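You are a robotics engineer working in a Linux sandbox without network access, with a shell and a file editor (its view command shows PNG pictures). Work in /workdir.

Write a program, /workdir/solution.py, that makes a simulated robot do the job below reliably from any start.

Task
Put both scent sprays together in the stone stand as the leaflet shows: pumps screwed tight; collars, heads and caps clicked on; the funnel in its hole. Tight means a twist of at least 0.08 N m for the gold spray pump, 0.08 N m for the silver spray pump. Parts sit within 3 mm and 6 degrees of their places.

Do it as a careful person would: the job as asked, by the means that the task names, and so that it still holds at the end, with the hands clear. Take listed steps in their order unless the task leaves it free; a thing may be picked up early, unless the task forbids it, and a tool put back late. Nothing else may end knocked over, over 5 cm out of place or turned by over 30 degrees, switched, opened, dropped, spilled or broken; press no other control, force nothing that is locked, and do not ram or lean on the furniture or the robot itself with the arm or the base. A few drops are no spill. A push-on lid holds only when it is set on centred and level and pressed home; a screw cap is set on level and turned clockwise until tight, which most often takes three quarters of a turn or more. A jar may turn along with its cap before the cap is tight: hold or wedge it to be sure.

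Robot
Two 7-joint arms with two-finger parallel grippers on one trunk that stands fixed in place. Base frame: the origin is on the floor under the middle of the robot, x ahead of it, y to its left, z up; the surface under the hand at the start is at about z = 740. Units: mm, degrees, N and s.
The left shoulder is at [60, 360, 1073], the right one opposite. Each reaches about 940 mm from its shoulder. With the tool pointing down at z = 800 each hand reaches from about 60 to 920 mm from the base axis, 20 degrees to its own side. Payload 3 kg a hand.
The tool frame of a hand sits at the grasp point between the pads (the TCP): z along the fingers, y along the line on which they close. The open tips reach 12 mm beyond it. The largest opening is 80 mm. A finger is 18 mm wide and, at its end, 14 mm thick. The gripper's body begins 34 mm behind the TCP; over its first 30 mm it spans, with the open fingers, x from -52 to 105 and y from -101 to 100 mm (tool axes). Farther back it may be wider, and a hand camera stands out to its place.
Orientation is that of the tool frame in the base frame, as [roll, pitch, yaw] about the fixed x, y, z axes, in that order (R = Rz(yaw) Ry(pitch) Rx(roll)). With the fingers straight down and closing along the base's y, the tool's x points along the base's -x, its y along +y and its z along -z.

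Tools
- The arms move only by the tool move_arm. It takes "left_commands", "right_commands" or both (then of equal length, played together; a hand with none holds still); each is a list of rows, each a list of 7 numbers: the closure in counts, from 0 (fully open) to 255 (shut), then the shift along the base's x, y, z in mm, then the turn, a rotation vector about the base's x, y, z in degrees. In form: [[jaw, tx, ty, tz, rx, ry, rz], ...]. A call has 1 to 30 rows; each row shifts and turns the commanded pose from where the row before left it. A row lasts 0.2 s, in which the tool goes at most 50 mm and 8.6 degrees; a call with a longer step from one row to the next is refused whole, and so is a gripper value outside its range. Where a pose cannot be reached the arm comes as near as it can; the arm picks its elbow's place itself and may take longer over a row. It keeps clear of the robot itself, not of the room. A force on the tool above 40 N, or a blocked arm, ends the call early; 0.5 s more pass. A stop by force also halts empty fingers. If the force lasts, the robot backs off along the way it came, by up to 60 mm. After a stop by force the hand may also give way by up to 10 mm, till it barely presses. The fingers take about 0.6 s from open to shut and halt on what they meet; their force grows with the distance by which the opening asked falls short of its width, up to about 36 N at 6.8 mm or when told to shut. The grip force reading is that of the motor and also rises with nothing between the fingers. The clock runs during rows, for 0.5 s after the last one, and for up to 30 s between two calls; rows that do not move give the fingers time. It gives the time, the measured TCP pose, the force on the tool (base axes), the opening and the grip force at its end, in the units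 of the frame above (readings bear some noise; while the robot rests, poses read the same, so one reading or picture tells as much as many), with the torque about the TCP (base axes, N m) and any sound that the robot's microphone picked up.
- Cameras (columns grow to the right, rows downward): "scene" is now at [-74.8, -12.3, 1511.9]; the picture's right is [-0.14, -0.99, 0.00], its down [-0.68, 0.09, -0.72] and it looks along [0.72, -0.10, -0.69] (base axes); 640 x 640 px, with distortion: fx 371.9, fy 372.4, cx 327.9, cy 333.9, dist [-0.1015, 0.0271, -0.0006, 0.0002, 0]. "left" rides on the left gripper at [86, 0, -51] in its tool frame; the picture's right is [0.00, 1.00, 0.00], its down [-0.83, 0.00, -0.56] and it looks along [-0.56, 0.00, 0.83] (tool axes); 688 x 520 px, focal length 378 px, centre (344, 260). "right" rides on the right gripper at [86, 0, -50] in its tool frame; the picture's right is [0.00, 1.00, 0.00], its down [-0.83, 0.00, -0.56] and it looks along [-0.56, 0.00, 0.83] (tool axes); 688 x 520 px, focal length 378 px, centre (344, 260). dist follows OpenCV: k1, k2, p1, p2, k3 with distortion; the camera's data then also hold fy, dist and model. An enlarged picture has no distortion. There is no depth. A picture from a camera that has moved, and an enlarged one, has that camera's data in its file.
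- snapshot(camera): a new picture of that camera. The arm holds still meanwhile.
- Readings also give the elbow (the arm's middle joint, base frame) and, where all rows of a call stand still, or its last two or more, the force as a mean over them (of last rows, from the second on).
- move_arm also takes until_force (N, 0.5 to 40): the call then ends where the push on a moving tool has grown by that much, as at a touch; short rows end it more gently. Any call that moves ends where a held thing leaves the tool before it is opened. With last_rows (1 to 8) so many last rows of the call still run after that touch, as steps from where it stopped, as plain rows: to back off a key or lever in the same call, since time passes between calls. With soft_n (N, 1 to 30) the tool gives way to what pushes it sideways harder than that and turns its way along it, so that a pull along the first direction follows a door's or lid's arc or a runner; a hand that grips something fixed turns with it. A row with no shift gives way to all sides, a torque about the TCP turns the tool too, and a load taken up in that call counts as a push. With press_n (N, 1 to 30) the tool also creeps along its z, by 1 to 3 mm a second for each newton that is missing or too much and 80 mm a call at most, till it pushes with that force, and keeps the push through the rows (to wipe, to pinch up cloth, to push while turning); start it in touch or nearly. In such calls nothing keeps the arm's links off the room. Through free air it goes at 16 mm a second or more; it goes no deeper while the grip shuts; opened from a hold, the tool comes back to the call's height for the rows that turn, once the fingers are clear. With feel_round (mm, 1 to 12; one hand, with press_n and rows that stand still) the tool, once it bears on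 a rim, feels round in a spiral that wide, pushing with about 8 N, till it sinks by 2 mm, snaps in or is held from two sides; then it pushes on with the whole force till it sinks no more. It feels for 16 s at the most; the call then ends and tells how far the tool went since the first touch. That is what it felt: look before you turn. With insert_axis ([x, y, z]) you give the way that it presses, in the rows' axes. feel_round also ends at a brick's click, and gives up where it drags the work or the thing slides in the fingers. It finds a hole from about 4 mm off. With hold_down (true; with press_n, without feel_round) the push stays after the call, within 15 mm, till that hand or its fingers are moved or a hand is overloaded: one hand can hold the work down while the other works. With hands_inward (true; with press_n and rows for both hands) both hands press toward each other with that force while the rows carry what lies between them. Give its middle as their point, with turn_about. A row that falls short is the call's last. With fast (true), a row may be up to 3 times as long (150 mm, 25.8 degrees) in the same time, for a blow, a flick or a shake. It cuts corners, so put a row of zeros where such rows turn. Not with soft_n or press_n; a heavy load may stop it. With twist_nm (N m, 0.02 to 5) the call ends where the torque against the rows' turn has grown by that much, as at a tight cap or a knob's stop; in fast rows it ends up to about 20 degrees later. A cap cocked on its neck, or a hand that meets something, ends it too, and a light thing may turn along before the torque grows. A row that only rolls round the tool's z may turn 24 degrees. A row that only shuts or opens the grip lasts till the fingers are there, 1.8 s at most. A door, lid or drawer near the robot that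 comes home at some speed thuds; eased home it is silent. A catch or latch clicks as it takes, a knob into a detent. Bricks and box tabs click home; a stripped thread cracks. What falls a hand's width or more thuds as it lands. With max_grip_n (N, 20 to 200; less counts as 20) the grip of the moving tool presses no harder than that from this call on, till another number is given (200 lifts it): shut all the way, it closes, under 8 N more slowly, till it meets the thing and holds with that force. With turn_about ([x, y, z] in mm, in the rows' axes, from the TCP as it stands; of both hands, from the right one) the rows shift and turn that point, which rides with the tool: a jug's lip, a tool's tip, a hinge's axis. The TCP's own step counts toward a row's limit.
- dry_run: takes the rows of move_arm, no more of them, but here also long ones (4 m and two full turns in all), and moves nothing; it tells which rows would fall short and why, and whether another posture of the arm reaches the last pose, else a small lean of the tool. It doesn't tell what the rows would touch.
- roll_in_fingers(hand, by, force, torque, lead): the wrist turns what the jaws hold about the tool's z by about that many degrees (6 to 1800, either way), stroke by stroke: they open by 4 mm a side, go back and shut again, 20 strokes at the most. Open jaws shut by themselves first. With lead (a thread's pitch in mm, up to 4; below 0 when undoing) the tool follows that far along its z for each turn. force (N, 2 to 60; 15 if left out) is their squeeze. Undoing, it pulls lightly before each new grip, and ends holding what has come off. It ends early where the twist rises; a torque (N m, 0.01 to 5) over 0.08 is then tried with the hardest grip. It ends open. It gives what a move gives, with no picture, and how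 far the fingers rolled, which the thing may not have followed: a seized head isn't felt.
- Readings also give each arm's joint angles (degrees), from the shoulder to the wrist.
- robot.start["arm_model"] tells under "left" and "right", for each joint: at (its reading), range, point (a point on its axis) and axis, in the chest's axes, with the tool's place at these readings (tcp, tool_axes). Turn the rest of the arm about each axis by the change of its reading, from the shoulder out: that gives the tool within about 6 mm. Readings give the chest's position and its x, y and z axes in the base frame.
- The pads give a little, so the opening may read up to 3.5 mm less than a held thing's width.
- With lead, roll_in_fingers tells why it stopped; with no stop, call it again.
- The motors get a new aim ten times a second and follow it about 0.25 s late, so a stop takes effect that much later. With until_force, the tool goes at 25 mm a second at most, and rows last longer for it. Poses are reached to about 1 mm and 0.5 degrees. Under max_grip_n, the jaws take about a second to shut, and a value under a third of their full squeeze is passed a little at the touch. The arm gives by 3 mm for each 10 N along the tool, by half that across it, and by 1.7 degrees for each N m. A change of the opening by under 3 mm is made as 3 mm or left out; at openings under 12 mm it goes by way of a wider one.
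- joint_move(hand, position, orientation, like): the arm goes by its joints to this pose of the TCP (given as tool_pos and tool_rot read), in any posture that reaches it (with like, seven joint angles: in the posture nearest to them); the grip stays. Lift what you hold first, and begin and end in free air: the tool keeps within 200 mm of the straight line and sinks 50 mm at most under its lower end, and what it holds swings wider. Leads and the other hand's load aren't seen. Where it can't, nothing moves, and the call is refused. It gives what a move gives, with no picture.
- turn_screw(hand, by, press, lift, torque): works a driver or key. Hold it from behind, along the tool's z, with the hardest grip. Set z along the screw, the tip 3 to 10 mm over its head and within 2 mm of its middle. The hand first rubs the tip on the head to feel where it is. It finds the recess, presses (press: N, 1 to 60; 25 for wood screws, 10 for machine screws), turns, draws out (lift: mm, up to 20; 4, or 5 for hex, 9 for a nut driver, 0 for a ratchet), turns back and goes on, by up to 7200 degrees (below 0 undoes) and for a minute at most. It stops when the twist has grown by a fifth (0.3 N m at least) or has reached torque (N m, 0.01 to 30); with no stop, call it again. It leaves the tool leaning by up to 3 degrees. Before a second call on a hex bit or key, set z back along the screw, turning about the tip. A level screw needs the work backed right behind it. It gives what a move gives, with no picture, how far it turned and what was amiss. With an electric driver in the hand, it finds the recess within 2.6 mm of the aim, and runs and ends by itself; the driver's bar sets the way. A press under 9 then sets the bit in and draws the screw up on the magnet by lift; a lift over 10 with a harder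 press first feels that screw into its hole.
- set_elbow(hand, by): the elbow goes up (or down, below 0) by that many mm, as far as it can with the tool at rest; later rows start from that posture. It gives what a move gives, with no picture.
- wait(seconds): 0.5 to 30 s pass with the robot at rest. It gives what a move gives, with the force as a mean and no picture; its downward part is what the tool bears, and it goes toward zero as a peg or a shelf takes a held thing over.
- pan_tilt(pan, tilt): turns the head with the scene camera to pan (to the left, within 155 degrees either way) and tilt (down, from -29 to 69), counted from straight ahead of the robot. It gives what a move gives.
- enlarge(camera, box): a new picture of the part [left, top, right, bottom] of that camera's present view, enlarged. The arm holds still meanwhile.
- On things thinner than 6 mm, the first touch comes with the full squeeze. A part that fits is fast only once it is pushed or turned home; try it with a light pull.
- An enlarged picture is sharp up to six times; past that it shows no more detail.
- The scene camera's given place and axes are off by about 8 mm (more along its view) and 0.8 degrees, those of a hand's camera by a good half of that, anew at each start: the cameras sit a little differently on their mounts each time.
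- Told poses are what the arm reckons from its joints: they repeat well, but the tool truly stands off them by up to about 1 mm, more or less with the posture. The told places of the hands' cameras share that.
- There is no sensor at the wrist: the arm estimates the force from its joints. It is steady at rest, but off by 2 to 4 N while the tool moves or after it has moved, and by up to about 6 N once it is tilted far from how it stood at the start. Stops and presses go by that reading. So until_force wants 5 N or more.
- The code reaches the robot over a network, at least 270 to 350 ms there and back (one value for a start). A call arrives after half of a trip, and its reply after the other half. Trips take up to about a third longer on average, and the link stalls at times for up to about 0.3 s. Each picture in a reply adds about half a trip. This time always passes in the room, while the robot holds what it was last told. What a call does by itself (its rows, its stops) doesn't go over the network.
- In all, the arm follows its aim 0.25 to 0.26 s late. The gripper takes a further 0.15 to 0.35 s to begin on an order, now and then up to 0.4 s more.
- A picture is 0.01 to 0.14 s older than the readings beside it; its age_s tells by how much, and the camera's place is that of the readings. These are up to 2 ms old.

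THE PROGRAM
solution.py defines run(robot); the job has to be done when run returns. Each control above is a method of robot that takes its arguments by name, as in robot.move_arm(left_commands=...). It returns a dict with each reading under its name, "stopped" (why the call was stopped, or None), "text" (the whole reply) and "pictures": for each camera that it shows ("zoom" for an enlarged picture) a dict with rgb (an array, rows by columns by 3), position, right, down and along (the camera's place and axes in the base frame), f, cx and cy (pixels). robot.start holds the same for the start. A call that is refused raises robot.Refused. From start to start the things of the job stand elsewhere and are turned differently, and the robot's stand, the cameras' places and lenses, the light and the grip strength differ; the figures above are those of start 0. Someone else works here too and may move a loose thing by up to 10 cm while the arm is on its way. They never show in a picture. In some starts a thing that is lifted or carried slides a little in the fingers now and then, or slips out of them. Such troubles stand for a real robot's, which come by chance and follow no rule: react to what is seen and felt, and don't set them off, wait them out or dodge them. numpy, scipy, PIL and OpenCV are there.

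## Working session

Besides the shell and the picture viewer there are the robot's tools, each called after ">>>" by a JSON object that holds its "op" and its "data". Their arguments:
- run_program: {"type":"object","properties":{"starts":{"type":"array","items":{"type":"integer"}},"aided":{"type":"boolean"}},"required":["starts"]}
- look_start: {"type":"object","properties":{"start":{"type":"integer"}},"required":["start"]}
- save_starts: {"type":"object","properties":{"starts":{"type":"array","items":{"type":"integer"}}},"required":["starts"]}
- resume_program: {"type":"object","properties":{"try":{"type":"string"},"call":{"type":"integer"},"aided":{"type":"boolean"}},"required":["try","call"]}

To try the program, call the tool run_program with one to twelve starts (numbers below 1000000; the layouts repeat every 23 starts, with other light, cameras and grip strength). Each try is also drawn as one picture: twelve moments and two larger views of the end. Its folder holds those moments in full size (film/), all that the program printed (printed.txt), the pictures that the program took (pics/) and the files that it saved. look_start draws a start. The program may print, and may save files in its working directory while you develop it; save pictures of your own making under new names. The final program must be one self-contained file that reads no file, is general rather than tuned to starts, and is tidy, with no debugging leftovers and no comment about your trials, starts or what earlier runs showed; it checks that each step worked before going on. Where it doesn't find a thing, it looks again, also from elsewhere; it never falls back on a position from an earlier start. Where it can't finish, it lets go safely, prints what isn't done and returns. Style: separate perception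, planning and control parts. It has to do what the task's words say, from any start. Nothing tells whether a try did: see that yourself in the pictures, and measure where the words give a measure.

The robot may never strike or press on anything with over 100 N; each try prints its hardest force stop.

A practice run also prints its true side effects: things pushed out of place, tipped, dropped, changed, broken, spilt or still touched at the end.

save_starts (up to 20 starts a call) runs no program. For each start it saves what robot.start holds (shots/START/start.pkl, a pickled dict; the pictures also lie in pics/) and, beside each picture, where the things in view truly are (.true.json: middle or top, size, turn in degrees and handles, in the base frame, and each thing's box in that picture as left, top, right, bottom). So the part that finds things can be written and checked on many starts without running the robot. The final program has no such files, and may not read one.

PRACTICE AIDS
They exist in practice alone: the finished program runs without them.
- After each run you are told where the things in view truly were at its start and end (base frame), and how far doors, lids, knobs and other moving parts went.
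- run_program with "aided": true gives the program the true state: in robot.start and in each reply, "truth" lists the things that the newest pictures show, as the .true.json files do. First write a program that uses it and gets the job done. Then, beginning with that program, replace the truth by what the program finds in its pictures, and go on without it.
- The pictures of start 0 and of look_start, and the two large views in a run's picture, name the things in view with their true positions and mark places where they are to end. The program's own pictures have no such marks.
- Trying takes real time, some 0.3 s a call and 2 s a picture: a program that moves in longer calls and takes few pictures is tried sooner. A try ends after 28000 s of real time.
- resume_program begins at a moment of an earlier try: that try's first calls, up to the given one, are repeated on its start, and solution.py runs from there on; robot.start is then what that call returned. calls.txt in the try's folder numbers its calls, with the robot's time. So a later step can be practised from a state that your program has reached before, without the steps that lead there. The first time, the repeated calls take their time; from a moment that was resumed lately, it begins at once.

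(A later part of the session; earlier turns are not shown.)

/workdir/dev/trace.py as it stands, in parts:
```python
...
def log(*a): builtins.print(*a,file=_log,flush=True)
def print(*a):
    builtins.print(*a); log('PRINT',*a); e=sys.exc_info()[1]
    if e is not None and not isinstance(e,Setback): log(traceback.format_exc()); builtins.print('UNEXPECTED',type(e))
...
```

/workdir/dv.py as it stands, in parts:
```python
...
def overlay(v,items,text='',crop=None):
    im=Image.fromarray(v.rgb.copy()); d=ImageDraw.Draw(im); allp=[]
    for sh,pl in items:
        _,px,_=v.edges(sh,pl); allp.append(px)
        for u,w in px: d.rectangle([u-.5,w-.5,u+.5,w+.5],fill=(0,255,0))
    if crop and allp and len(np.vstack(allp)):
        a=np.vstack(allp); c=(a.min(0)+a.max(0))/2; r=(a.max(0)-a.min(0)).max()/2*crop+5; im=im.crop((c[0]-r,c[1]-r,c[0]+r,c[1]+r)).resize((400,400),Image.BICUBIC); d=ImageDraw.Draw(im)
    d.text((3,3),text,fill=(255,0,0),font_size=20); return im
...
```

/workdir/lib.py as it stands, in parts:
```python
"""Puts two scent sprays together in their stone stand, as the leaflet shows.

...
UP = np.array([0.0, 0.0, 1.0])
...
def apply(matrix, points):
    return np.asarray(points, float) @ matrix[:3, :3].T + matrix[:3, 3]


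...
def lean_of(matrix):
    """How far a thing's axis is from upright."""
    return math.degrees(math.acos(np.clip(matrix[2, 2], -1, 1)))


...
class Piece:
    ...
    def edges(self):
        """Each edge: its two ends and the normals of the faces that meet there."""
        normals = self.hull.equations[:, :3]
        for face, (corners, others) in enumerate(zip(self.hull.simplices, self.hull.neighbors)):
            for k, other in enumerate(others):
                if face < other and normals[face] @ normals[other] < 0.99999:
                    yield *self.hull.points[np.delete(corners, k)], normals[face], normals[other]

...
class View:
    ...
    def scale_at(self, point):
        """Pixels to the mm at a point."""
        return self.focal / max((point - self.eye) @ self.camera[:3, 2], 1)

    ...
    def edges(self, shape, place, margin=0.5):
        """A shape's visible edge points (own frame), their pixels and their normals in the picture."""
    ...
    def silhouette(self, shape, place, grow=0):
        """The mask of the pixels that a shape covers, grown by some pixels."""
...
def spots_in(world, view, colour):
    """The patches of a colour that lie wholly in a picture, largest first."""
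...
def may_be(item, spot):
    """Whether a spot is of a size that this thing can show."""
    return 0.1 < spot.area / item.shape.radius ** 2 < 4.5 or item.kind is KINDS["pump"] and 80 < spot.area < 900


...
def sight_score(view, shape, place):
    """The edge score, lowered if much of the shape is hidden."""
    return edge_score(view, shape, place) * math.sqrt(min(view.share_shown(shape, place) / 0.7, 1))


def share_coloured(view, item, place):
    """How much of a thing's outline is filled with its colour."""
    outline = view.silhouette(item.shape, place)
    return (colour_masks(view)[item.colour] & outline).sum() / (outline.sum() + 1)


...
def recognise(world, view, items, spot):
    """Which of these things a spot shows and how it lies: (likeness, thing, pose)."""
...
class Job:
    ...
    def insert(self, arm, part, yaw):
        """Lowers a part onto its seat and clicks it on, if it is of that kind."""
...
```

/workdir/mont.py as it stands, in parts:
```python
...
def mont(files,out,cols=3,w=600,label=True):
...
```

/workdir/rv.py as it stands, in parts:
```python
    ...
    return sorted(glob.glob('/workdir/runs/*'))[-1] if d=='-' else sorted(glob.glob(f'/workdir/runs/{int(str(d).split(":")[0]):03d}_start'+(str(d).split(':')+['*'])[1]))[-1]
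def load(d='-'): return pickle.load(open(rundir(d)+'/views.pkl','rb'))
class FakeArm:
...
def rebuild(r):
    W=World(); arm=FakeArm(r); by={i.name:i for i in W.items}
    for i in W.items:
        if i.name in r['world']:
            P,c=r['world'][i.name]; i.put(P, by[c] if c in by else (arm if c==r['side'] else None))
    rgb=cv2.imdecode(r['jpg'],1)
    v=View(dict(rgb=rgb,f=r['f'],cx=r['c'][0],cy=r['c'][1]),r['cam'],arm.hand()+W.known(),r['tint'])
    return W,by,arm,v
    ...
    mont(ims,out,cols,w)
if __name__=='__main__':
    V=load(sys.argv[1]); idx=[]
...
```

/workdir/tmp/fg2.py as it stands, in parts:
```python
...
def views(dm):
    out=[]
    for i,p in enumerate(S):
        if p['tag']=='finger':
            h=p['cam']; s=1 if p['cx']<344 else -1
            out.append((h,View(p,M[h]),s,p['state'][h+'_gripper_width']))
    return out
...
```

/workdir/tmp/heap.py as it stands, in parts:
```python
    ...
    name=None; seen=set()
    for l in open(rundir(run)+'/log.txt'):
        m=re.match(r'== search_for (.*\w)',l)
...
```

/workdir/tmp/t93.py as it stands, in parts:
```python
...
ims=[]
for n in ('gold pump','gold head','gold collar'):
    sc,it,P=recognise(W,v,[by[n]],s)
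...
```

View /workdir/tmp/m.png

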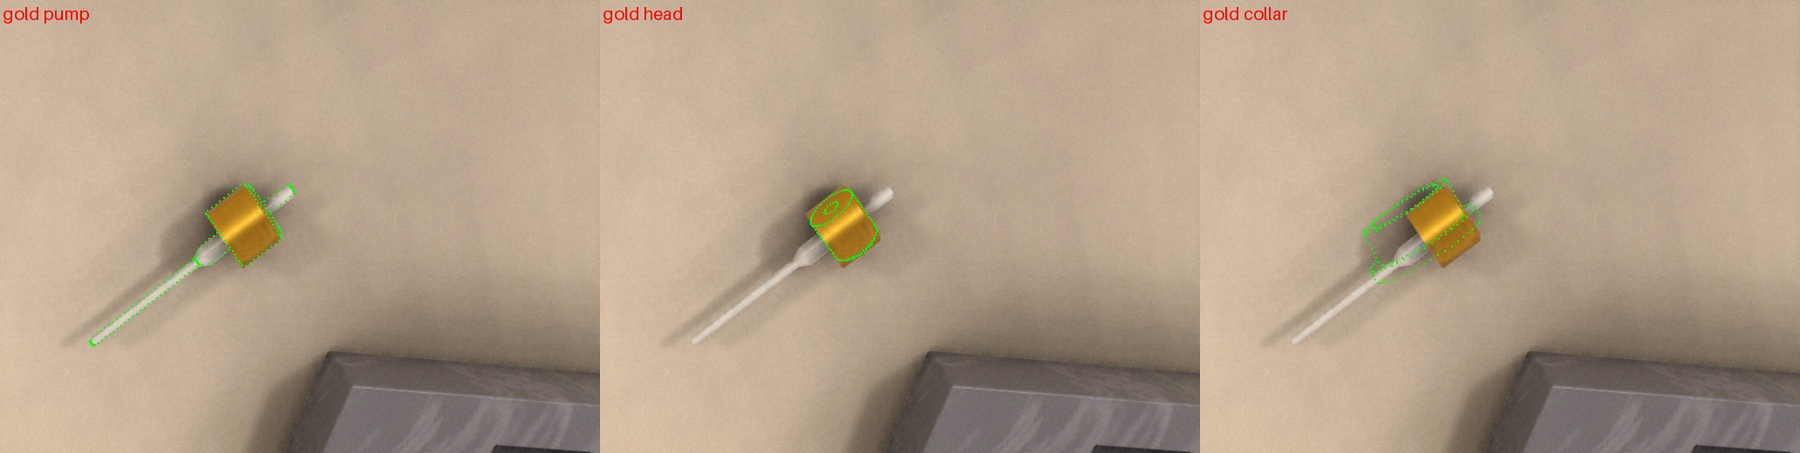

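```bash
cd /workdir && ls runs/*/views.pkl | wc -l && nproc && cat > tmp/rank.py <<'EOF'
import sys,re; sys.path.insert(0,'/workdir')
from rv import *
from multiprocessing import Pool
def work(d):
    V=pickle.load(open(d+'/views.pkl','rb')); out=[]
    for l in open(d+'/log.txt'):
        m=re.match(r" recog v(\d+) \[.*?\] a(\d+) -> ([\d.]+) ([a-z ]+) \[",l)
        if not m: continue
        k,name=int(m[1]),m[4].strip()
        if float(m[3])<0.36 or name in('rack','stone stand'): continue
        if k>40: continue
        r=V[k]; W,by,arm,v=rebuild(r); it=by[name]; P=dict(r['fits'])[name]
        hub=apply(P,it.kind.hub*UP)
        if d.endswith('042_start93') and k==12: name='gold pump'
        sp=[s for s in spots_in(W,v,it.colour) if (v.silhouette(it.shape,P,2)&s.mask).any()]
        if not sp: continue
        s=sp[0]; res={}
        for o in W.parts:
            if o.colour==it.colour and may_be(o,s):
                o.offset=None; o.carrier=None
                sc,_,Q=recognise(W,v,[o],s)
                if Q is None: continue
                ex=[(v.silhouette(o.shape,Q,g)&s.mask).sum()/s.mask.sum() for g in (0,1,2)]
                res[o.name]=dict(sc=sc,sight=sight_score(v,o.shape,Q),ex=ex,n=len(v.edges(o.shape,Q)[0]),col=share_coloured(v,o,Q),lean=lean_of(Q),rad=o.shape.radius,scale=v.scale_at(hub),sp=o.shape.points.shape[0])
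        out.append((d[-12:],k,name,s.area,res))
    return out
if __name__=='__main__':
    ds=[os.path.dirname(p) for p in sorted(glob.glob('/workdir/runs/0[234]*/views.pkl'))]
    ds=[d for d in ds if int(os.path.basename(d)[:3])>=26]
    print(len(ds))
    with Pool(int(sys.argv[1])) as p: R=sum(p.map(work,ds,1),[])
    pickle.dump(R,open('/workdir/tmp/rank.pkl','wb')); print(len(R))
EOF
sed -i '1a import os' tmp/rank.py; ls -d runs/*/views.pkl | cut -c6-8 | sort | uniq -c | tr '\n' ' '; time OMP_NUM_THREADS=1 python3 tmp/rank.py $(nproc)
```

```text
101
2
      1 014       1 015       1 016       1 017       1 018       1 019       2 020       2 021       1 022       1 023       1 024       4 025       4 026       8 027       8 028      10 029      12 030       3 031       2 032       3 034       4 035       3 036       2 037      12 038      12 039       1 042 84
Still running in the background as job /tmp/bash_jobs.1000/64a4f2ae9880 (pid 12250).
```

```bash
cd /workdir && cat src/30_plan.py | sed -n 1,432p
```

```text
# =============================================================================
# 3. Planning
# =============================================================================
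# The fingers always close along a level line, so five numbers give a hand's pose: x, y, z, yaw
# and tilt. At yaw 0 the camera is on the robot's side; a tilt over 0 lowers the camera.

DOWN = np.diag([-1.0, 1.0, -1.0])
YAWS = np.arange(0.0, 360.0, 15.0)
FINGER_SKIN, PALM_SKIN = skin(FINGER.pieces, 4.5), skin(HAND_BODY, 11)
BALL = 62 * np.vstack([ring(0.7, -0.7, 8), ring(0.97, -0.25, 12), -UP])
EYE = np.array([86.0, 0.0, -51.0])
REST, REST_JOINTS = np.array([380.0, 520, 1050, 10, 0]), [-27, -33, 0, 154, 0, 59, -17]


def hand_axes(yaw, tilt):
    return Rotation.from_euler("yz", np.stack([-tilt, yaw], axis=-1), degrees=True).as_matrix() @ DOWN


def hand_pose(spec):
    return pose(spec[:3], hand_axes(spec[3], spec[4]))


def raised(spec, by):
    return spec + (0, 0, by, 0, 0)


def difference(specs, other):
    change = specs - other
    change[..., 3:] = wrapped(change[..., 3:])
    return change


class Reach:
    """What an arm can reach, roughly. Only a dry run tells for sure."""

    def __init__(self, side):
        self.sign = 1 if side == "left" else -1
        self.shoulder = np.array([60.0, 360.0 * self.sign, 1073.0])
        self.rest = self.on_side(REST)

    def on_side(self, spec):
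        """A pose given for the left hand, mirrored for the right one."""
        return self.unwound(spec * (1, self.sign, 1, self.sign, 1))

    def twist(self, specs):
        """How far the last joint is from the middle of its range."""
        bearing = np.degrees(np.arctan2(specs[..., 1] - self.shoulder[1], specs[..., 0] - self.shoulder[0]))
        return wrapped(specs[..., 3] - bearing + 45 * self.sign), bearing - 45 * self.sign

    def unwound(self, specs):
        """The same poses, with yaws between which the last joint can turn."""
        specs = np.array(specs, float)
        specs[..., 3] = sum(self.twist(specs))
        return specs

    def joints(self, specs):
        """The places of the hand's root and of the wrist."""
        along = hand_axes(specs[:, 3], specs[:, 4])[:, :, 2]
        root = specs[:, :3] - 207 * along
        inward = self.shoulder - root
        inward -= along * (inward * along).sum(axis=1, keepdims=True)
        return root, root + 88 * inward / np.linalg.norm(inward, axis=1, keepdims=True)

    def effort(self, specs):
        """A cost that grows as the arm nears the end of its reach, of a joint's range or a straight wrist."""
        span = self.joints(specs)[1] - self.shoulder
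        stretch, twist = np.linalg.norm(span, axis=1), np.abs(self.twist(specs)[0])
        outward = span[:, :2] / np.linalg.norm(span[:, :2], axis=1, keepdims=True)
        along = hand_axes(specs[:, 3], specs[:, 4])[:, :, 2]
        forearm_dip = 12 + np.degrees(np.arccos(np.minimum((393 ** 2 + stretch ** 2 - 327 ** 2) / (786 * stretch), 1))
                                      - np.arcsin(span[:, 2] / stretch))
        bend = np.degrees(np.arctan2(-along[:, 2], (along[:, :2] * outward).sum(axis=1))) - forearm_dip
        cost = twist / 300 + sum(np.maximum(excess, 0) ** 2
                                 for excess in ((stretch - 560) / 90, (twist - 90) / 45, (20 - bend) / 12))
        return np.where((stretch < 712) & (stretch > 300) & (twist < 152) & (bend > -15), cost, np.inf)

    def underside(self, specs):
        """Points on the underside of the wrist and the forearm."""
        root, wrist = self.joints(specs)
        centres = [(2 * root + specs[:, :3]) / 3 + (0, 0, 12), root, wrist]
        centres += [wrist + share * (self.shoulder - wrist) for share in (0.1, 0.2)]
        return np.concatenate([centre[:, None] + BALL for centre in centres], axis=1)


class Relief:
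    """The height of the things over each point of the table, with margins of three widths round them."""

    CELL, ORIGIN, CELLS = 2.0, np.array([150.0, -800.0]), (520, 800)

    def __init__(self, things, exact=()):
        heights, exact_heights = self.heights(things), self.heights(exact)
        self.tight, self.safe, self.roomy = (
            np.maximum(cv2.dilate(heights, cv2.getStructuringElement(cv2.MORPH_ELLIPSE, (cells, cells))), exact_heights)
            for cells in (3, 7, 17))

    def heights(self, things):
        heights = np.full(self.CELLS, TABLE, np.float32)
        for piece, place in [(piece, thing.pose) for thing in things for piece in thing.shape.pieces]:
            corners = self.cells(apply(place, piece.corners))
            cells = grid(*[np.arange(max(low - 1, 0), min(high + 2, count))
                           for low, high, count in zip(corners.min(axis=0), corners.max(axis=0), self.CELLS)])
            normals = piece.planes[:, :3] @ place[:3, :3].T
            outside = (self.ORIGIN + (cells + 0.5) * self.CELL - place[:2, 3]) @ normals[:, :2].T + piece.planes[:, 3]
            outside -= np.linalg.norm(normals[:, :2], axis=1)
            upward = normals[:, 2] > -1e-3
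            limits = place[2, 3] - outside / np.where(upward, np.maximum(normals[:, 2], 1e-3), normals[:, 2])
            top, bottom = limits[:, upward].min(axis=1), limits[:, ~upward].max(axis=1)
            index = tuple(cells[top > bottom].astype(int).T)
            highest = apply(place, piece.corners)[:, 2].max()
            heights[index] = np.maximum(heights[index], np.minimum(top[top > bottom], highest))
        return heights

    def cells(self, points):
        return np.clip(((points[..., :2] - self.ORIGIN) / self.CELL).astype(int), 0, np.array(self.CELLS) - 1)

    def gap(self, points, heights):
        """How high the lowest of each set of points is over one of the three maps."""
        cells = self.cells(points)
        return (points[..., 2] - heights[cells[..., 0], cells[..., 1]]).min(axis=-1)

    def room_at(self, points):
        """How far the points are from the nearest thing, seen from above."""
        room = self.CELL * cv2.distanceTransform((self.tight <= TABLE).astype(np.uint8), cv2.DIST_L2, 3)
        return room[tuple(self.cells(points).T)]

    def free_places(self, count):
        """Places on the table that are far from all things and lie between the arms."""
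        places = grid(np.arange(360, 740, 20), spaced(340, 20))
        rooms = self.room_at(places)
        merit = np.where(rooms > 60, np.minimum(rooms, 130) - np.linalg.norm(places - (500, 0), axis=1) / 5, -np.inf)
        chosen = []
        while len(chosen) < count and np.isfinite(merit.max()):
            chosen.append(places[merit.argmax()])
            merit[np.linalg.norm(places - chosen[-1], axis=1) < 90] = -np.inf
        return chosen


def in_room(specs, points):
    """Points of the tool frame, in the room, for each of several hand poses."""
    return points @ hand_axes(specs[:, 3], specs[:, 4]).swapaxes(1, 2) + specs[:, None, :3]


def finger_skins(opening):
    return np.vstack([apply(place, FINGER_SKIN) for place in finger_poses(opening)])


@dataclass
class Grip:
    """How a part lies in the hand."""
    origin: np.ndarray  # the part's origin in the tool frame
    slant: float        # the hand's tilt when the part is upright
    width: float
    cost: float = 0.0
    spin: float = 0.0   # how far a square part is turned against the hand

    @classmethod
    def of_held(cls, part, width):
        axis, side = part.offset[:3, 2], part.offset[:3, 1]
        slant = math.degrees(math.atan2(-axis[0], -axis[2]))
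        spin = heading(turn([0, -slant, 0]) @ DOWN @ side) if part.kind.period else 0
        return cls(part.offset[:3, 3], slant, width, spin=wrapped(spin, 90))

    def specs(self, facings):
        """The hand's poses that put the part as the facings say."""
        yaw, tilt = facings[:, 3] - self.spin, wrapped(self.slant - facings[:, 4])
        return np.column_stack([facings[:, :3] - hand_axes(yaw, tilt) @ self.origin, yaw, tilt])


def facings_of(kind, place, yaws=YAWS):
    """The ways for a hand to face a part, in rows of: its origin, the yaw, its lean that way, a cost."""
    axis = place[:3, 2]
    if 20 < lean_of(place) < 160:
        yaws = heading(axis) + np.array([0.0, 180.0])
    elif kind.period:
        yaws = heading(place[:3, 0]) + np.arange(0.0, 360.0, kind.period)
    leans = np.degrees(np.arctan2(axis[0] * np.cos(np.radians(yaws)) + axis[1] * np.sin(np.radians(yaws)), axis[2]))
    return np.column_stack([np.tile(place[:3, 3], (len(yaws), 1)), yaws, leans, np.zeros(len(yaws))])


def facing_near(kind, place, yaw):
    facings = facings_of(kind, place, np.array([yaw]))
    return facings[[np.abs(wrapped(facings[:, 3] - yaw)).argmin()]]


@functools.cache
def grips_of(kind):
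    """All grips in which the pads bear well on a part and nothing else of the hand touches it."""
    grips, surface = [], skin(kind.shape.pieces, 3.5)
    for (low, high, width), slant in itertools.product(kind.zones, spaced(172.5, 7.5)):
        axes = turn([0, -slant, 0]) @ DOWN
        pads = grid((0, 3, -3, 5.5, -5.5), [0], np.arange(low - 4.25, high + 8, max(1.5, (high - low) / 8)))
        origins = PAD_MIDDLE * UP - pads @ axes
        line = (np.linspace(low, high, 40)[:, None] * UP) @ axes + origins[:, None] - PAD_MIDDLE * UP
        borne = (np.abs(line).max(axis=2) < PAD_HALF - 0.7).mean(axis=1) * (high - low)
        best = min(high - low, 2 * PAD_HALF - 1.4)
        for pad, origin, length in zip(pads, origins, borne):
            points = surface @ axes + origin
            at_finger = np.column_stack([points[:, 0], np.abs(points[:, 1]) - width / 2 - 2.4, points[:, 2]])
            if (length > 0.5 * best and all(piece.distance(at_finger).min() > 1.8 for piece in FINGER.pieces)
                    and all(piece.distance(points).min() > 4 for piece in HAND_BODY)):
                cost = 3 * max(1 - length / best, 0) + abs(pad[0]) / 4 + abs(pad[2] - high + PAD_HALF) / 40
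                grips.append(Grip(origin, slant, width, cost + 3 * (high - low < 6)))
    return grips


def pinches_of(part):
    """Rough grips round a part's hub and the facings for them, for where no proper grip has room."""
    width = 1.4 * part.kind.zones[0][2]
    grips = [Grip(PAD_MIDDLE * UP - lift * UP @ hand_axes(0, tilt), tilt, width, lift / 3)
             for tilt in spaced(45, 15) for lift in (0, 2.5, 5)]
    surface = apply(part.pose, skin(part.shape.pieces, 2)) - part.hub
    facings = []
    for yaw in YAWS:
        points = surface @ turn([0, 0, yaw])
        across = 2 * np.abs(points[np.abs(points[:, 0]) < PAD_HALF + 1, 1]).max()
        endwise = (part.pose[:3, 2] @ turn([0, 0, yaw]))[1] ** 2    # a finger would slip into an open end
        facings += [[*part.hub, yaw, 0, 8 * across / width + 12 * endwise - 5]] * int(across < width)
    return grips, np.reshape(facings, (-1, 6))


@dataclass
class Move:
    """One way to take a part somewhere. 'start' is None if it is held already, 'end' if it stays."""
    arm: object
    grip: Grip
    start: np.ndarray
    end: np.ndarray
    aim: str    # "seat", "stopover", or "away" in a rough grip

    def grip_pose(self, part):
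        """The hand's pose for this grip, with the part where it was last seen."""
        if self.aim == "away":
            return self.grip.specs(np.array([[*part.hub, self.start[3], 0, 0]]))[0]
        return self.grip.specs(facing_near(part.kind, part.pose, self.start[3]))[0]


ASIDE = ("stopover", "away")
ANYWHERE = ("seat", *ASIDE)


class Planner:
    SPREAD, LET_GO, CLEARANCE = 15.0, 9.0, 16.0

    def __init__(self, world, arms):
        self.world, self.arms = world, arms
        self.shunned = {arm: [] for arm in arms}    # poses from which a step has failed

    def relief(self, part=None):
        """The things in the way of a hand that works on a part. Its own flacon needs no margin."""
        others = [item for item in self.world.known() if item is not part]
        own = self.world.with_riders(part.base) if part and part.base.base else []
        return Relief([item for item in others if item not in own], [item for item in others if item in own])

    def crowding(self, relief, specs, opening, target, spare):
        """The cost of hand poses that are near to things, or from which a target can't be seen."""
        cost = np.full(len(specs), np.inf)
        fingers = in_room(specs, finger_skins(opening + 2 * spare))
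        free = np.flatnonzero(relief.gap(fingers, relief.tight) > 1.2 + spare)
        palm = in_room(specs[free], PALM_SKIN)
        near = np.minimum(relief.gap(fingers[free], relief.roomy), relief.gap(palm, relief.roomy) - 8) < 0
        eyes = in_room(specs[free], EYE[None])
        sight = eyes + np.linspace(0, 0.9, 21)[:, None] * (target[free, None] - eyes)
        cost[free] = near + 1.5 * sum(relief.gap(line, relief.tight) < 0 for line in (sight, sight[:, :16]))
        cost[free[relief.gap(palm, relief.safe) < 2 + spare]] = np.inf
        return cost

    def cheapest_pose(self, relief, grip, facings, opening, focus, barred, spare=0.0):
        """For each arm, the cost of its best pose with this grip, and that pose."""
        specs = grip.specs(facings)
        usable = np.abs(specs[:, 4]) < 63
        specs, facings = specs[usable], facings[usable]
        best = {arm: (np.inf, None) for arm in barred}
        if not len(specs):
            return best
        costs = facings[:, 5] + (specs[:, 4] / 30) ** 2
        costs += self.crowding(relief, specs, opening, facings[:, :3] + focus * UP, spare)
        for arm in barred:
            total = costs + arm.reach.effort(specs) + np.linalg.norm(arm.reach.unwound(specs) - arm.spec, axis=1) / 1500
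            total[relief.gap(arm.reach.underside(specs), relief.roomy) < 0] = np.inf
            for spec, cost in [(spec, np.inf) for spec in barred[arm]] + [(spec, 2) for spec in self.shunned[arm]]:
                total[(np.abs(difference(specs, spec)) < (30, 30, 30, 20, 10)).all(axis=1)] += cost
            best[arm] = total.min(), arm.reach.unwound(specs[total.argmin()])
        return best

    def cheapest_move(self, part, aim, grips, starts, ends, barred):
        """The best of these grips, from one of the first facings to one of the second.

        'barred' holds the arms to choose from, each with the poses that it is known not to reach.
        """
        kind, relief = part.kind, self.relief(part)
        sides = [facings for facings in (starts, ends) if facings is not None]

        def bound(grip):
            return grip.cost + sum((f[:, 5] + (wrapped(grip.slant - f[:, 4]) / 30) ** 2).min() for f in sides)

        best_cost, best = 30.0, None
        for grip in sorted(grips, key=bound):
            if bound(grip) + 0.5 > best_cost:
                break
            picks = places = {arm: (0.0, None) for arm in barred}
            if starts is not None:
                picks = self.cheapest_pose(relief, grip, starts, grip.width + self.SPREAD, kind.hub, barred)
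            if ends is not None and min(cost for cost, _ in picks.values()) < np.inf:
                places = self.cheapest_pose(relief, grip, ends, grip.width + self.LET_GO, kind.entry, barred,
                                            spare=-1.0 if starts is None else 1.0)
            for arm in barred:
                cost = grip.cost + picks[arm][0] + places[arm][0]
                if cost < best_cost:
                    best_cost, best = cost, Move(arm, grip, picks[arm][1], places[arm][1], aim)
        return best

    def stopovers(self, part):
        """Facings for a part at free places, from which it gets to its seat more easily."""
        kind, rows = part.kind, []
        seat_arms = [arm for arm in self.arms if math.dist(arm.reach.shoulder[:2], part.goal[:2, 3]) < 790] or self.arms
        leans = {lean: lean / 30 for lean in kind.leans if lean != 180}
        leans.update({105: 5.0, 20: 2.0} if 0 in leans else {105: 5.0})
        for place, (lean, cost) in itertools.product(self.relief(part).free_places(4), leans.items()):
            if lean < max(lean_of(part.pose), min(leans)) + 20:
                for yaw in YAWS:
                    next_grip = np.array([[*place, TABLE + 20, yaw, -min(lean, 45)]])
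                    onward = min(arm.reach.effort(next_grip if lean > 20 else next_grip * (1, 1, 1, 0, 0))[0]
                                 for arm in seat_arms)
                    origin = resting(kind, place, TABLE, yaw, lean)[:3, 3]
                    rows += [[*origin, yaw, lean, cost + onward], [*origin, yaw + 180, -lean, cost + onward]]
        rows = np.array(rows).reshape(-1, 6)
        return rows[np.isfinite(rows[:, 5])]

    def options(self, part):
        """What may be done with a part, best first: the aim, the grips, and the facings to start and end with."""
        kind, held = part.kind, part.carrier in self.arms
        grips = [Grip.of_held(part, part.carrier.opening + 1)] if held else grips_of(kind)
        starts = None if held else facings_of(kind, part.pose)
        if part.carrier is part.base and kind.fastening == "screw":
            # The hand turns about the part's axis, and its tips stay clear of the flacon all the way down.
            grips = [grip for grip in grips if grip.slant == 0 and abs(grip.origin[0]) < 0.1]
            starts = facings_of(kind, part.goal @ pose(-3 * UP))
        if part.carrier is part.base:
            yield "seat", grips, starts, None
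            return
        yield "seat", grips, starts, facings_of(kind, part.goal @ pose(kind.landing * UP))
        yield "stopover", grips, starts, self.stopovers(part)
        if not held:
            height = part.hub[2] - part.bottom + TABLE
            ends = [[*place, height, yaw, 0, 0] for place in self.relief(part).free_places(4) for yaw in YAWS]
            yield "away", *pinches_of(part), np.array(ends)

    def lookouts_at(self, position):
        """The arm that gets to a position most easily, and two poses there that look down from different sides."""
        specs = grid(*np.reshape(position, (3, 1)), YAWS, (0, 15, 30))
        costs = {arm: arm.reach.effort(specs) + (specs[:, 4] / 30) ** 2 for arm in self.arms}
        arm = min(costs, key=lambda arm: costs[arm].min())
        first = specs[costs[arm].argmin()]
        apart = np.minimum(np.abs(difference(specs, first)[:, 3]), 75)
        return arm, first, specs[(costs[arm] - apart / 8).argmin()]

    def boxed_in(self):
        """The parts that can't be gripped properly any more once the steps before them are done."""
        future, found = Planner(World(), self.arms), []
        for item, twin in zip(self.world.items, future.world.items):
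            twin.offset = item.pose if item.known else None
        for part, twin in zip(self.world.parts, future.world.parts):
            if twin.known and twin.base.known and not future.plan(twin, ("seat", "stopover")):
                found.append(part)
            twin.carrier, twin.offset = twin.base, pose(twin.seat)
        return found

    def hindrance(self, part):
        """The nearest loose part beside this one that can be moved aside, or None. A tall one hinders from afar."""
        gaps = {other: math.dist(other.hub[:2], part.hub[:2]) for other in self.world.loose() if other is not part}
        near = [other for other in gaps if gaps[other] < (130 if other.top > part.hub[2] + 25 else 60)]
        movable = (other for other in sorted(near, key=gaps.get) if other.base.known and self.plan(other, ASIDE))
        return next(movable, None)

    def drag(self, part):
        """A move in which the shut fingertips, set on a low part, draw it into the open; or None."""
        relief, corners = self.relief(part), apply(part.pose, part.shape.corners)
        if part.carrier is not None or part.top - part.bottom > 45:
            return None
        facings = grid(*corners[corners[:, 2] > part.top - 0.8].mean(axis=0)[:, None], YAWS, [0], [0])
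        shifts, barred = ring(40, 0, 24), {arm: [] for arm in self.arms}
        shift = shifts[(relief.room_at(part.hub + shifts) + relief.room_at(part.hub + shifts / 3)).argmax()]
        options = [(cost + abs(x) / 4, Move(arm, grip, spec, spec + (*shift, 0, 0), "away"))
                   for x in spaced(6, 3) for grip in [Grip(np.array([x, 0, FINGER_END]), 0, 0)]
                   for arm, (cost, spec) in self.cheapest_pose(relief, grip, facings, 0, 0, barred).items()
                   if cost < np.inf]
        return min(options, key=lambda option: option[0])[1] if options else None

    def plan(self, part, aims):
        """The next move for a part, or None."""
        barred = {arm: [] for arm in ([part.carrier] if part.carrier in self.arms else self.arms)}
        for aim, grips, starts, ends in self.options(part):
            possible = aim in aims and all(facings is None or len(facings) for facings in (starts, ends))
            for _ in range(25 * possible):
                move = self.cheapest_move(part, aim, grips, starts, ends, barred)
                if move is None:
                    break
                out_of_reach = self.first_out_of_reach(part, move)
                if out_of_reach is None:
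                    return move
                barred[move.arm].append(out_of_reach)
        return None

    def first_out_of_reach(self, part, move):
        """Tries a move in a dry run. Gives its start or its end, if the arm wouldn't get there."""
        arm, way = move.arm, [move.arm.spec]
        other = next(one for one in self.arms if one is not arm)
        load = apply(part.offset, part.shape.corners) if part.carrier is arm else None
        for spec, hover in ((move.start, 55), (move.end, part.kind.free + 14)):
            if spec is not None:
                leeway = (0, 0, 0, 0, math.copysign(3, spec[4]))
                way += [*self.route(arm, way[-1], raised(spec, hover), part, load), spec + leeway, spec]
                if not arm.can_follow(way[1:], other):
                    return spec
                load = apply(inverse(hand_pose(spec)) @ part.pose, part.shape.corners) if spec is move.start else None
        return None

    def route(self, arm, start, goal, part=None, load=None):
        """A way through free air for a hand that may carry a part (as points in the tool frame): up and across."""
        relief = Relief([item for item in self.world.known() if load is None or item is not part])
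        goal = arm.reach.unwound(goal)
        specs = np.linspace(start, goal, 2 + int(np.linalg.norm((goal - start) * (1, 1, 0, 2, 2)) / 10))
        specs[:, 2] = TABLE
        points = np.vstack([finger_skins(arm.opening), finger_skins(45), PALM_SKIN,
                            finger_skins(80) if load is None else load])
        # What is missing may stand anywhere.
        heights = np.maximum(relief.roomy, TABLE + TALLEST * (not all(item.known for item in self.world.parts)))
        level = TABLE + self.CLEARANCE - min(relief.gap(in_room(specs, points), heights).min(),
                                             relief.gap(arm.reach.underside(specs), heights).min())
        return [raised(spec, max(level - spec[2], 0)) for spec in (start, goal)]
```

```bash
cd /workdir && cat src/40_arm.py; cat src/00_head.py; grep -n "search_for" -A7 runs/042_start93/log.txt | cut -c1-230 | head -40
```

```text
# =============================================================================
# 4. Control
# =============================================================================

class Setback(Exception):
    """A step didn't go as planned; the job goes on from what is seen next."""


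class Arm:
    """One arm with its gripper. Every move starts from the pose last read."""

    known, carrier = True, None

    def __init__(self, robot, side):
        self.robot, self.side, self.reach = robot, side, Reach(side)
        self.jaw, self.sounds = 0, []
        self.read(robot.start)

    def read(self, reply):
        axes = Rotation.from_euler("xyz", reply[self.side + "_tool_rot"], degrees=True).as_matrix()
        self.pose = pose(reply[self.side + "_tool_pos"], axes)
        self.opening, self.joints = reply[self.side + "_gripper_width"], reply[self.side + "_joint angles"]
        self.sounds.append(str(reply.get("heard", "")))
        return reply

    def rides_on(self, _):
        return False

    @property
    def spec(self):
        yaw = heading(self.pose[:3, 1]) - 90
        tilt = math.degrees(math.atan2(-self.pose[2, 0], -self.pose[2, 2]))
        return self.reach.unwound([*self.pose[:3, 3], yaw, tilt])

    def hand(self):
        return [Thing(FINGER, self, place) for place in finger_poses(self.opening)] + [Thing(PALM, self, pose())]

    def rows(self, specs, step, turn_step=7.0):
        rows, here, start = [], self.pose, self.spec
        for goal in specs:
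            count = math.ceil(max(math.dist(start[:3], goal[:3]) / step, math.dist(start[3:], goal[3:]) / turn_step, 1))
            for there in map(hand_pose, np.linspace(start, goal, count + 1)[1:]):
                rows.append([self.jaw, *(there - here)[:3, 3].tolist(), *turn_between(here, there).tolist()])
                here = there
            start = goal
        return rows

    def run(self, rows, **options):
        """Plays rows. Gives why they were stopped, or None."""
        for first in range(0, len(rows), 30):
            reply = self.read(self.robot.move_arm(**{self.side + "_commands": rows[first:first + 30]}, **options))
            if reply["stopped"]:
                if "left the tool" in reply["stopped"]:
                    raise Setback("it slipped out of the fingers")
                return reply["stopped"]
        return None

    def can_follow(self, specs, other=None):
        """Whether the hand gets to these poses, once the other one has made way."""
        own, aside = self.rows(specs, 400, 40), other.rows([other.reach.rest], 600, 90) if other else []
        commands = {self.side + "_commands": [[self.jaw] + 6 * [0]] * len(aside) + own}
        if other:
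            commands[other.side + "_commands"] = aside + [[other.jaw] + 6 * [0]] * len(own)
        return len(own + aside) <= 30 and "every row is in reach" in self.robot.dry_run(**commands)

    @property
    def twisted(self):
        """Whether the elbow has drifted far to one side, from where the shoulder can run into its stops."""
        return abs(self.joints[2]) > 40

    def untangle(self):
        """Rises and goes by the joints to the resting pose, with the elbow up."""
        if self.pose[2, 3] < REST[2] - 10:
            self.rise(REST[2] - self.pose[2, 3], 30)
        rest = self.reach.rest
        self.read(self.robot.joint_move(hand=self.side, position=rest[:3].tolist(),
                                        orientation=[180, 0, wrapped(180 + rest[3])], like=REST_JOINTS))

    def move(self, *specs, step=40.0):
        """Moves through free air."""
        specs = [self.reach.unwound(spec) for spec in specs]
        stopped = self.run(self.rows(specs, step))
        if stopped or math.dist(self.pose[:3, 3], specs[-1][:3]) > 6:
            raise Setback(f"the {self.side} hand didn't get there ({stopped or 'out of reach'})")

    def feel_to(self, spec, step=4.0):
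        """Moves slowly, as far as a touch. Tells whether there was one."""
        spec = self.reach.unwound(spec)
        if math.dist(spec[:3], self.spec[:3]) < 1.8:    # tiny moves come out about twice as long as asked
            spec[:3] = (spec[:3] + self.spec[:3]) / 2
        touched = self.run(self.rows([spec], step), until_force=7) is not None
        if not touched and math.dist(spec[:3], self.spec[:3]) > 6:
            raise Setback(f"the {self.side} hand doesn't reach that far")
        return touched

    def upward_rows(self, by, step):
        count = math.ceil(abs(by) / step)
        return [[self.jaw, 0, 0, by / count, 0, 0, 0] for _ in range(count)]

    def lower(self, by, step):
        """Goes straight down, as far as a touch, and the last stretch slowly."""
        slow = min(by, 9.0)
        self.run(self.upward_rows(slow - by, step) + self.upward_rows(-slow, 1.3), until_force=7)

    def rise(self, by, step=12.0):
        self.run(self.upward_rows(max(by, 0), step))

    def open_to(self, width):
        self.jaw = round(255 * min(max(1 - width / 80, 0), 1))
        self.run([[self.jaw, 0, 0, 0, 0, 0, 0]])

    def press(self, force, rows=8, **options):
        """Pushes straight down."""
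        return self.run([[self.jaw, 0, 0, 0, 0, 0, 0]] * rows, press_n=force, insert_axis=[0, 0, -1], **options)

    def screw(self, angle, lead, grip, torque):
        """Turns what the fingers hold, clockwise from above. Gives how far, and whether the torque stopped it."""
        reply = self.read(self.robot.roll_in_fingers(hand=self.side, by=angle, force=grip, torque=torque, lead=lead))
        self.jaw = round(255 * (1 - self.opening / 80))
        return reply.get("fingers rolled", 0), "torque asked" in str(reply["stopped"])

    def heard(self, sound):
        return any(sound in entry for entry in self.sounds)


"""Puts two scent sprays together in their stone stand, as the leaflet shows.

The file has five parts:
  1. Shapes      what the things and the hand look like
  2. Perception  finds things in pictures by fitting these shapes to edges
  3. Planning    chooses arm, grip and way so that nothing is hit
  4. Control     moves the arms
  5. The job     the steps of the leaflet, each of them checked

Lengths are in mm and angles in degrees. A pose is a 4 x 4 matrix.
"""
import copy
import functools
import itertools
import math
from dataclasses import dataclass

import cv2
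import numpy as np
from numpy.linalg import inv as inverse
from scipy.spatial import ConvexHull
from scipy.spatial.transform import Rotation
```

```bash
cd /workdir && cat runs/041_start93/printed.txt | sort | uniq -c; cat runs/042_start93/printed.txt; cat dev/stop.py; grep "recog" runs/042_start93/log.txt | tail -12 | cut -c1-170; cat /tmp/bash_jobs.1000/64a4f2ae9880/stdout
```

```text
      1 Not done: gold pump, silver pump, gold collar, silver collar, gold head, silver head, red cap, blue cap, funnel
      2 gold pump: it isn't found
     12 gold pump: the left hand didn't get there (out of reach)

def main(job):
    for step in (job.prepare, job.recover): job.attempt(step)
    log('KNOWN',[(i.name,i.known) for i in job.world.items])
 recog v18 ['silver head'] a139 -> 0.55 silver head [637.9, -224.5, 740.0] lean 0.0 hd 0.2 T[639.0, -223.0] [740.0, 756.0] tilt0 
 recog v20 ['red cap'] a1306 -> 0.75 red cap [482.8, 70.4, 739.9] lean 0.0 hd 0.4 T[483.0, 71.0] [740.0, 777.0] tilt0 
 recog v21 ['gold pump'] a341 -> 0.30 gold pump [521.8, -218.9, 750.5] lean 90.0 hd 33.1 T[574.0, -85.0] [740.0, 761.0] tilt90 
 recog v23 ['gold pump'] a240 -> 0.23 gold pump [563.2, -248.0, 750.4] lean 89.9 hd 81.0 T[574.0, -85.0] [740.0, 761.0] tilt90 
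 recog v26 ['gold pump'] a274 -> 0.24 gold pump [513.6, -192.4, 750.4] lean 89.9 hd -1.7 T[574.0, -85.0] [740.0, 761.0] tilt90 
 recog v29 ['gold pump'] a290 -> 0.22 gold pump [615.8, -229.6, 750.7] lean 90.3 hd 142.2 T[574.0, -85.0] [740.0, 761.0] tilt90 
 recog v34 ['gold pump'] a286 -> 0.21 gold pump [513.9, -175.8, 750.4] lean 89.8 hd -11.0 T[574.0, -85.0] [740.0, 761.0] tilt90 
 recog v35 ['gold pump'] a132 -> 0.13 gold pump [886.2, -594.5, 750.6] lean 90.1 hd -11.5 T[574.0, -85.0] [740.0, 761.0] tilt90 
 recog v36 ['gold pump'] a174 -> 0.14 gold pump [599.0, -588.6, 750.8] lean 90.5 hd -16.6 T[574.0, -85.0] [740.0, 761.0] tilt90 
 recog v39 ['gold pump'] a301 -> 0.19 gold pump [606.4, -146.0, 750.3] lean 89.7 hd -135.4 T[574.0, -85.0] [740.0, 761.0] tilt90 
 recog v41 ['gold pump'] a290 -> 0.22 gold pump [554.8, -247.6, 750.3] lean 89.8 hd 73.3 T[574.0, -85.0] [740.0, 761.0] tilt90 
 recog v44 ['gold pump'] a274 -> 0.21 gold pump [628.9, -186.1, 750.7] lean 90.3 hd -174.3 T[574.0, -85.0] [740.0, 761.0] tilt90 
101
2
      1 014       1 015       1 016       1 017       1 018       1 019       2 020       2 021       1 022       1 023       1 024       4 025       4 026       8 027       8 028      10 029      12 030       3 031       2 032       3 034       4 035       3 036       2 037      12 038      12 039       1 042 84
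```

```bash
cd /workdir && tail -3 /tmp/bash_jobs.1000/64a4f2ae9880/stdout; cat > tmp/rank2.py <<'EOF'
import pickle,numpy as np,collections
R=pickle.load(open('/workdir/tmp/rank.pkl','rb'))
rules={
 'now':lambda r:r['sc'],
 'n.3':lambda r:(r['sc']-.2)*r['n']**.3,
 'ex0':lambda r:r['sight']*r['ex'][0],
 'ex0^2':lambda r:r['sight']*r['ex'][0]**2,
 'ex1^2':lambda r:r['sight']*r['ex'][1]**2,
 'ex0 n.3':lambda r:(r['sight']*r['ex'][0]-.2)*r['n']**.3,
 'ex0^2 n.3':lambda r:(r['sight']*r['ex'][0]**2-.2)*r['n']**.3,
 'sc*n.3':lambda r:r['sc']*r['n']**.3,
 'ex0*n.3':lambda r:r['sight']*r['ex'][0]*r['n']**.3,
}
for nm,f in rules.items():
    M=[]
    for d,k,name,a,res in R:
        if name not in res or len(res)<2: continue
        o=max((x for x in res if x!=name),key=lambda x:f(res[x]))
        M.append((f(res[o])/f(res[name]),d,k,name,o))
    M.sort(reverse=True)
    print(nm,len(M),[f"{m[0]:.2f} {m[1][-11:]}:{m[2]} {m[3]}<{m[4].split()[-1]}" for m in M[:7]])
# lowest true scores
L=sorted((res[name]['sc'],res[name]['sight']*res[name]['ex'][0],name,d,k) for d,k,name,a,res in R if name in res)
print([(round(a,2),round(b,2),n) for a,b,n,d,k in L[:15]])
c=collections.Counter((name,o) for d,k,name,a,res in R for o in res if o!=name and res[o]['sc']>.36); print(c)
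print(collections.Counter(name for d,k,name,a,res in R))
EOF
python3 tmp/rank2.py
```

```text
2
      1 014       1 015       1 016       1 017       1 018       1 019       2 020       2 021       1 022       1 023       1 024       4 025       4 026       8 027       8 028      10 029      12 030       3 031       2 032       3 034       4 035       3 036       2 037      12 038      12 039       1 042 84
1170
now 974 ['1.25 /035_start3:33 gold pump<collar', '1.08 042_start93:12 gold pump<head', '1.06 028_start34:6 gold pump<head', '1.03 /036_start9:31 silver pump<head', '1.02 038_start43:8 gold pump<head', '1.01 029_start34:6 gold pump<head', '1.00 029_start35:24 silver pump<head']
n.3 974 ['1.40 /035_start3:33 gold pump<collar', '0.99 029_start35:24 silver pump<head', '0.93 042_start93:12 gold pump<head', '0.92 027_start12:20 silver pump<head', '0.86 028_start34:6 gold pump<head', '0.84 038_start43:8 gold pump<head', '0.81 /036_start9:31 silver pump<head']
ex0 974 ['1.24 /035_start3:33 gold pump<collar', '1.00 042_start93:12 gold pump<head', '0.99 /036_start9:31 silver pump<head', '0.97 029_start35:24 silver pump<head', '0.95 028_start34:6 gold pump<head', '0.92 029_start34:6 gold pump<head', '0.91 038_start43:8 gold pump<head']
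ex0^2 974 ['1.23 /035_start3:33 gold pump<collar', '0.93 029_start35:24 silver pump<head', '0.91 /036_start9:31 silver pump<collar', '0.90 042_start93:12 gold pump<head', '0.85 028_start37:5 blue flacon<cap', '0.82 030_start23:13 gold pump<head', '0.82 039_start69:13 gold pump<head']
ex1^2 974 ['1.25 /035_start3:33 gold pump<collar', '1.02 042_start93:12 gold pump<head', '1.00 029_start35:24 silver pump<head', '0.95 /036_start9:31 silver pump<head', '0.93 038_start43:8 gold pump<head', '0.92 030_start47:12 gold pump<head', '0.91 028_start34:6 gold pump<head']
ex0 n.3 974 ['1.40 /035_start3:33 gold pump<collar', '0.92 029_start35:24 silver pump<head', '0.83 042_start93:12 gold pump<head', '0.76 029_start37:5 blue flacon<cap', '0.75 028_start37:5 blue flacon<cap', '0.74 /036_start9:31 silver pump<head', '0.72 028_start34:6 gold pump<head']
ex0^2 n.3 974 ['1.40 /035_start3:33 gold pump<collar', '0.85 029_start35:24 silver pump<head', '0.73 028_start37:5 blue flacon<cap', '0.69 042_start93:12 gold pump<head', '0.65 029_start37:5 blue flacon<cap', '0.56 030_start47:12 gold pump<head', '0.55 030_start23:13 gold pump<head']
sc*n.3 974 ['1.12 /035_start3:33 gold pump<collar', '0.99 029_start35:24 silver pump<head', '0.95 027_start12:20 silver pump<head', '0.91 029_start37:5 blue flacon<cap', '0.89 042_start93:12 gold pump<head', '0.86 /034_start5:40 silver head<funnel', '0.85 028_start37:5 blue flacon<cap']
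ex0*n.3 974 ['1.11 /035_start3:33 gold pump<collar', '0.96 029_start35:24 silver pump<head', '0.90 029_start37:5 blue flacon<cap', '0.85 027_start12:20 silver pump<head', '0.85 028_start37:5 blue flacon<cap', '0.83 042_start93:12 gold pump<head', '0.80 /034_start5:40 silver head<funnel']
[(np.float64(0.34), np.float64(0.34), 'silver pump'), (np.float64(0.34), np.float64(0.31), 'silver pump'), (np.float64(0.36), np.float64(0.35), 'gold pump'), (np.float64(0.38), np.float64(0.35), 'silver pump'), (np.float64(0.39), np.float64(0.36), 'silver pump'), (np.float64(0.39), np.float64(0.39), 'silver pump'), (np.float64(0.41), np.float64(0.41), 'silver head'), (np.float64(0.43), np.float64(0.43), 'silver head'), (np.float64(0.43), np.float64(0.43), 'silver pump'), (np.float64(0.43), np.float64(0.43), 'silver head'), (np.float64(0.43), np.float64(0.43), 'silver pump'), (np.float64(0.44), np.float64(0.44), 'silver pump'), (np.float64(0.44), np.float64(0.44), 'silver pump'), (np.float64(0.44), np.float64(0.43), 'silver head'), (np.float64(0.44), np.float64(0.44), 'silver head')]
Counter({('gold pump', 'gold head'): 86, ('silver collar', 'funnel'): 50, ('funnel', 'silver collar'): 25, ('gold pump', 'gold collar'): 11, ('blue flacon', 'blue cap'): 10, ('blue cap', 'blue flacon'): 2, ('silver pump', 'silver head'): 1})
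Counter({'pink flacon': 162, 'blue flacon': 162, 'gold pump': 139, 'silver pump': 100, 'silver head': 95, 'gold collar': 92, 'silver collar': 85, 'blue cap': 84, 'funnel': 84, 'red cap': 84, 'gold head': 83})
```

```bash
cd /workdir && python3 - <<'EOF'
import pickle,numpy as np
R=pickle.load(open('/workdir/tmp/rank.pkl','rb'))
for d,k,name,a,res in R:
    if (d[-10:],k) in (('035_start3',33),) or (d[-11:],k) in (('029_start35',24),('028_start37',5),('042_start93',12)):
        print(d,k,name,round(a))
        for n,r in res.items(): print('   ',n,{x:np.round(y,2).tolist() for x,y in r.items()})
EOF
OMP_NUM_THREADS=1 python3 - <<'EOF'
import sys; sys.path.insert(0,'/workdir')
from rv import *
ims=[]
for d,k in (('35:3',33),('29:35',24),('28:37',5)):
    r=load(d)[k]; W,by,arm,v=rebuild(r); n,P=r['fits'][0]; ims.append(overlay(v,[(by[n].shape,P)],f'{d} {n}'))
mont(ims,'tmp/m.png',3,560)
EOF
```

```text
/028_start37 5 blue flacon 1437
    blue flacon {'sc': 0.48, 'sight': 0.48, 'ex': [1.0, 1.0, 1.0], 'n': 164, 'col': 0.84, 'lean': 90.24, 'rad': 42.74, 'scale': 3.23, 'sp': 1900}
    blue cap {'sc': 0.41, 'sight': 0.42, 'ex': [0.99, 0.99, 0.99], 'n': 153, 'col': 0.89, 'lean': 0.0, 'rad': 25.24, 'scale': 3.23, 'sp': 1440}
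/029_start35 24 silver pump 326
    silver pump {'sc': 0.39, 'sight': 0.39, 'ex': [0.99, 1.0, 1.0], 'n': 116, 'col': 0.56, 'lean': 89.86, 'rad': 36.88, 'scale': 2.95, 'sp': 3216}
    silver collar {'sc': 0.31, 'sight': 0.31, 'ex': [0.99, 1.0, 1.0], 'n': 94, 'col': 0.31, 'lean': 107.48, 'rad': 18.7, 'scale': 2.95, 'sp': 768}
    silver head {'sc': 0.4, 'sight': 0.4, 'ex': [0.95, 1.0, 1.0], 'n': 113, 'col': 0.78, 'lean': 90.68, 'rad': 10.71, 'scale': 2.95, 'sp': 928}
    funnel {'sc': 0.24, 'sight': 0.27, 'ex': [0.81, 0.85, 0.86], 'n': 160, 'col': 0.28, 'lean': 66.9, 'rad': 23.43, 'scale': 2.95, 'sp': 1584}
s/035_start3 33 gold pump 160
    gold pump {'sc': 0.36, 'sight': 0.36, 'ex': [0.97, 1.0, 1.0], 'n': 154, 'col': 0.65, 'lean': 89.79, 'rad': 36.88, 'scale': 3.4, 'sp': 3216}
    gold collar {'sc': 0.45, 'sight': 0.45, 'ex': [0.97, 1.0, 1.0], 'n': 108, 'col': 0.66, 'lean': 106.4, 'rad': 18.7, 'scale': 3.4, 'sp': 768}
    gold head {'sc': 0.27, 'sight': 0.33, 'ex': [0.7, 0.79, 0.83], 'n': 80, 'col': 0.68, 'lean': 180.0, 'rad': 10.71, 'scale': 3.4, 'sp': 928}
/042_start93 12 gold pump 346
    gold pump {'sc': 0.53, 'sight': 0.53, 'ex': [0.98, 1.0, 1.0], 'n': 242, 'col': 0.58, 'lean': 90.05, 'rad': 36.88, 'scale': 3.62, 'sp': 3216}
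    gold collar {'sc': 0.26, 'sight': 0.3, 'ex': [0.83, 0.86, 0.87], 'n': 175, 'col': 0.42, 'lean': 106.74, 'rad': 18.7, 'scale': 3.62, 'sp': 768}
    gold head {'sc': 0.57, 'sight': 0.58, 'ex': [0.88, 0.96, 0.98], 'n': 130, 'col': 1.0, 'lean': 90.13, 'rad': 10.71, 'scale': 3.62, 'sp': 928}
```

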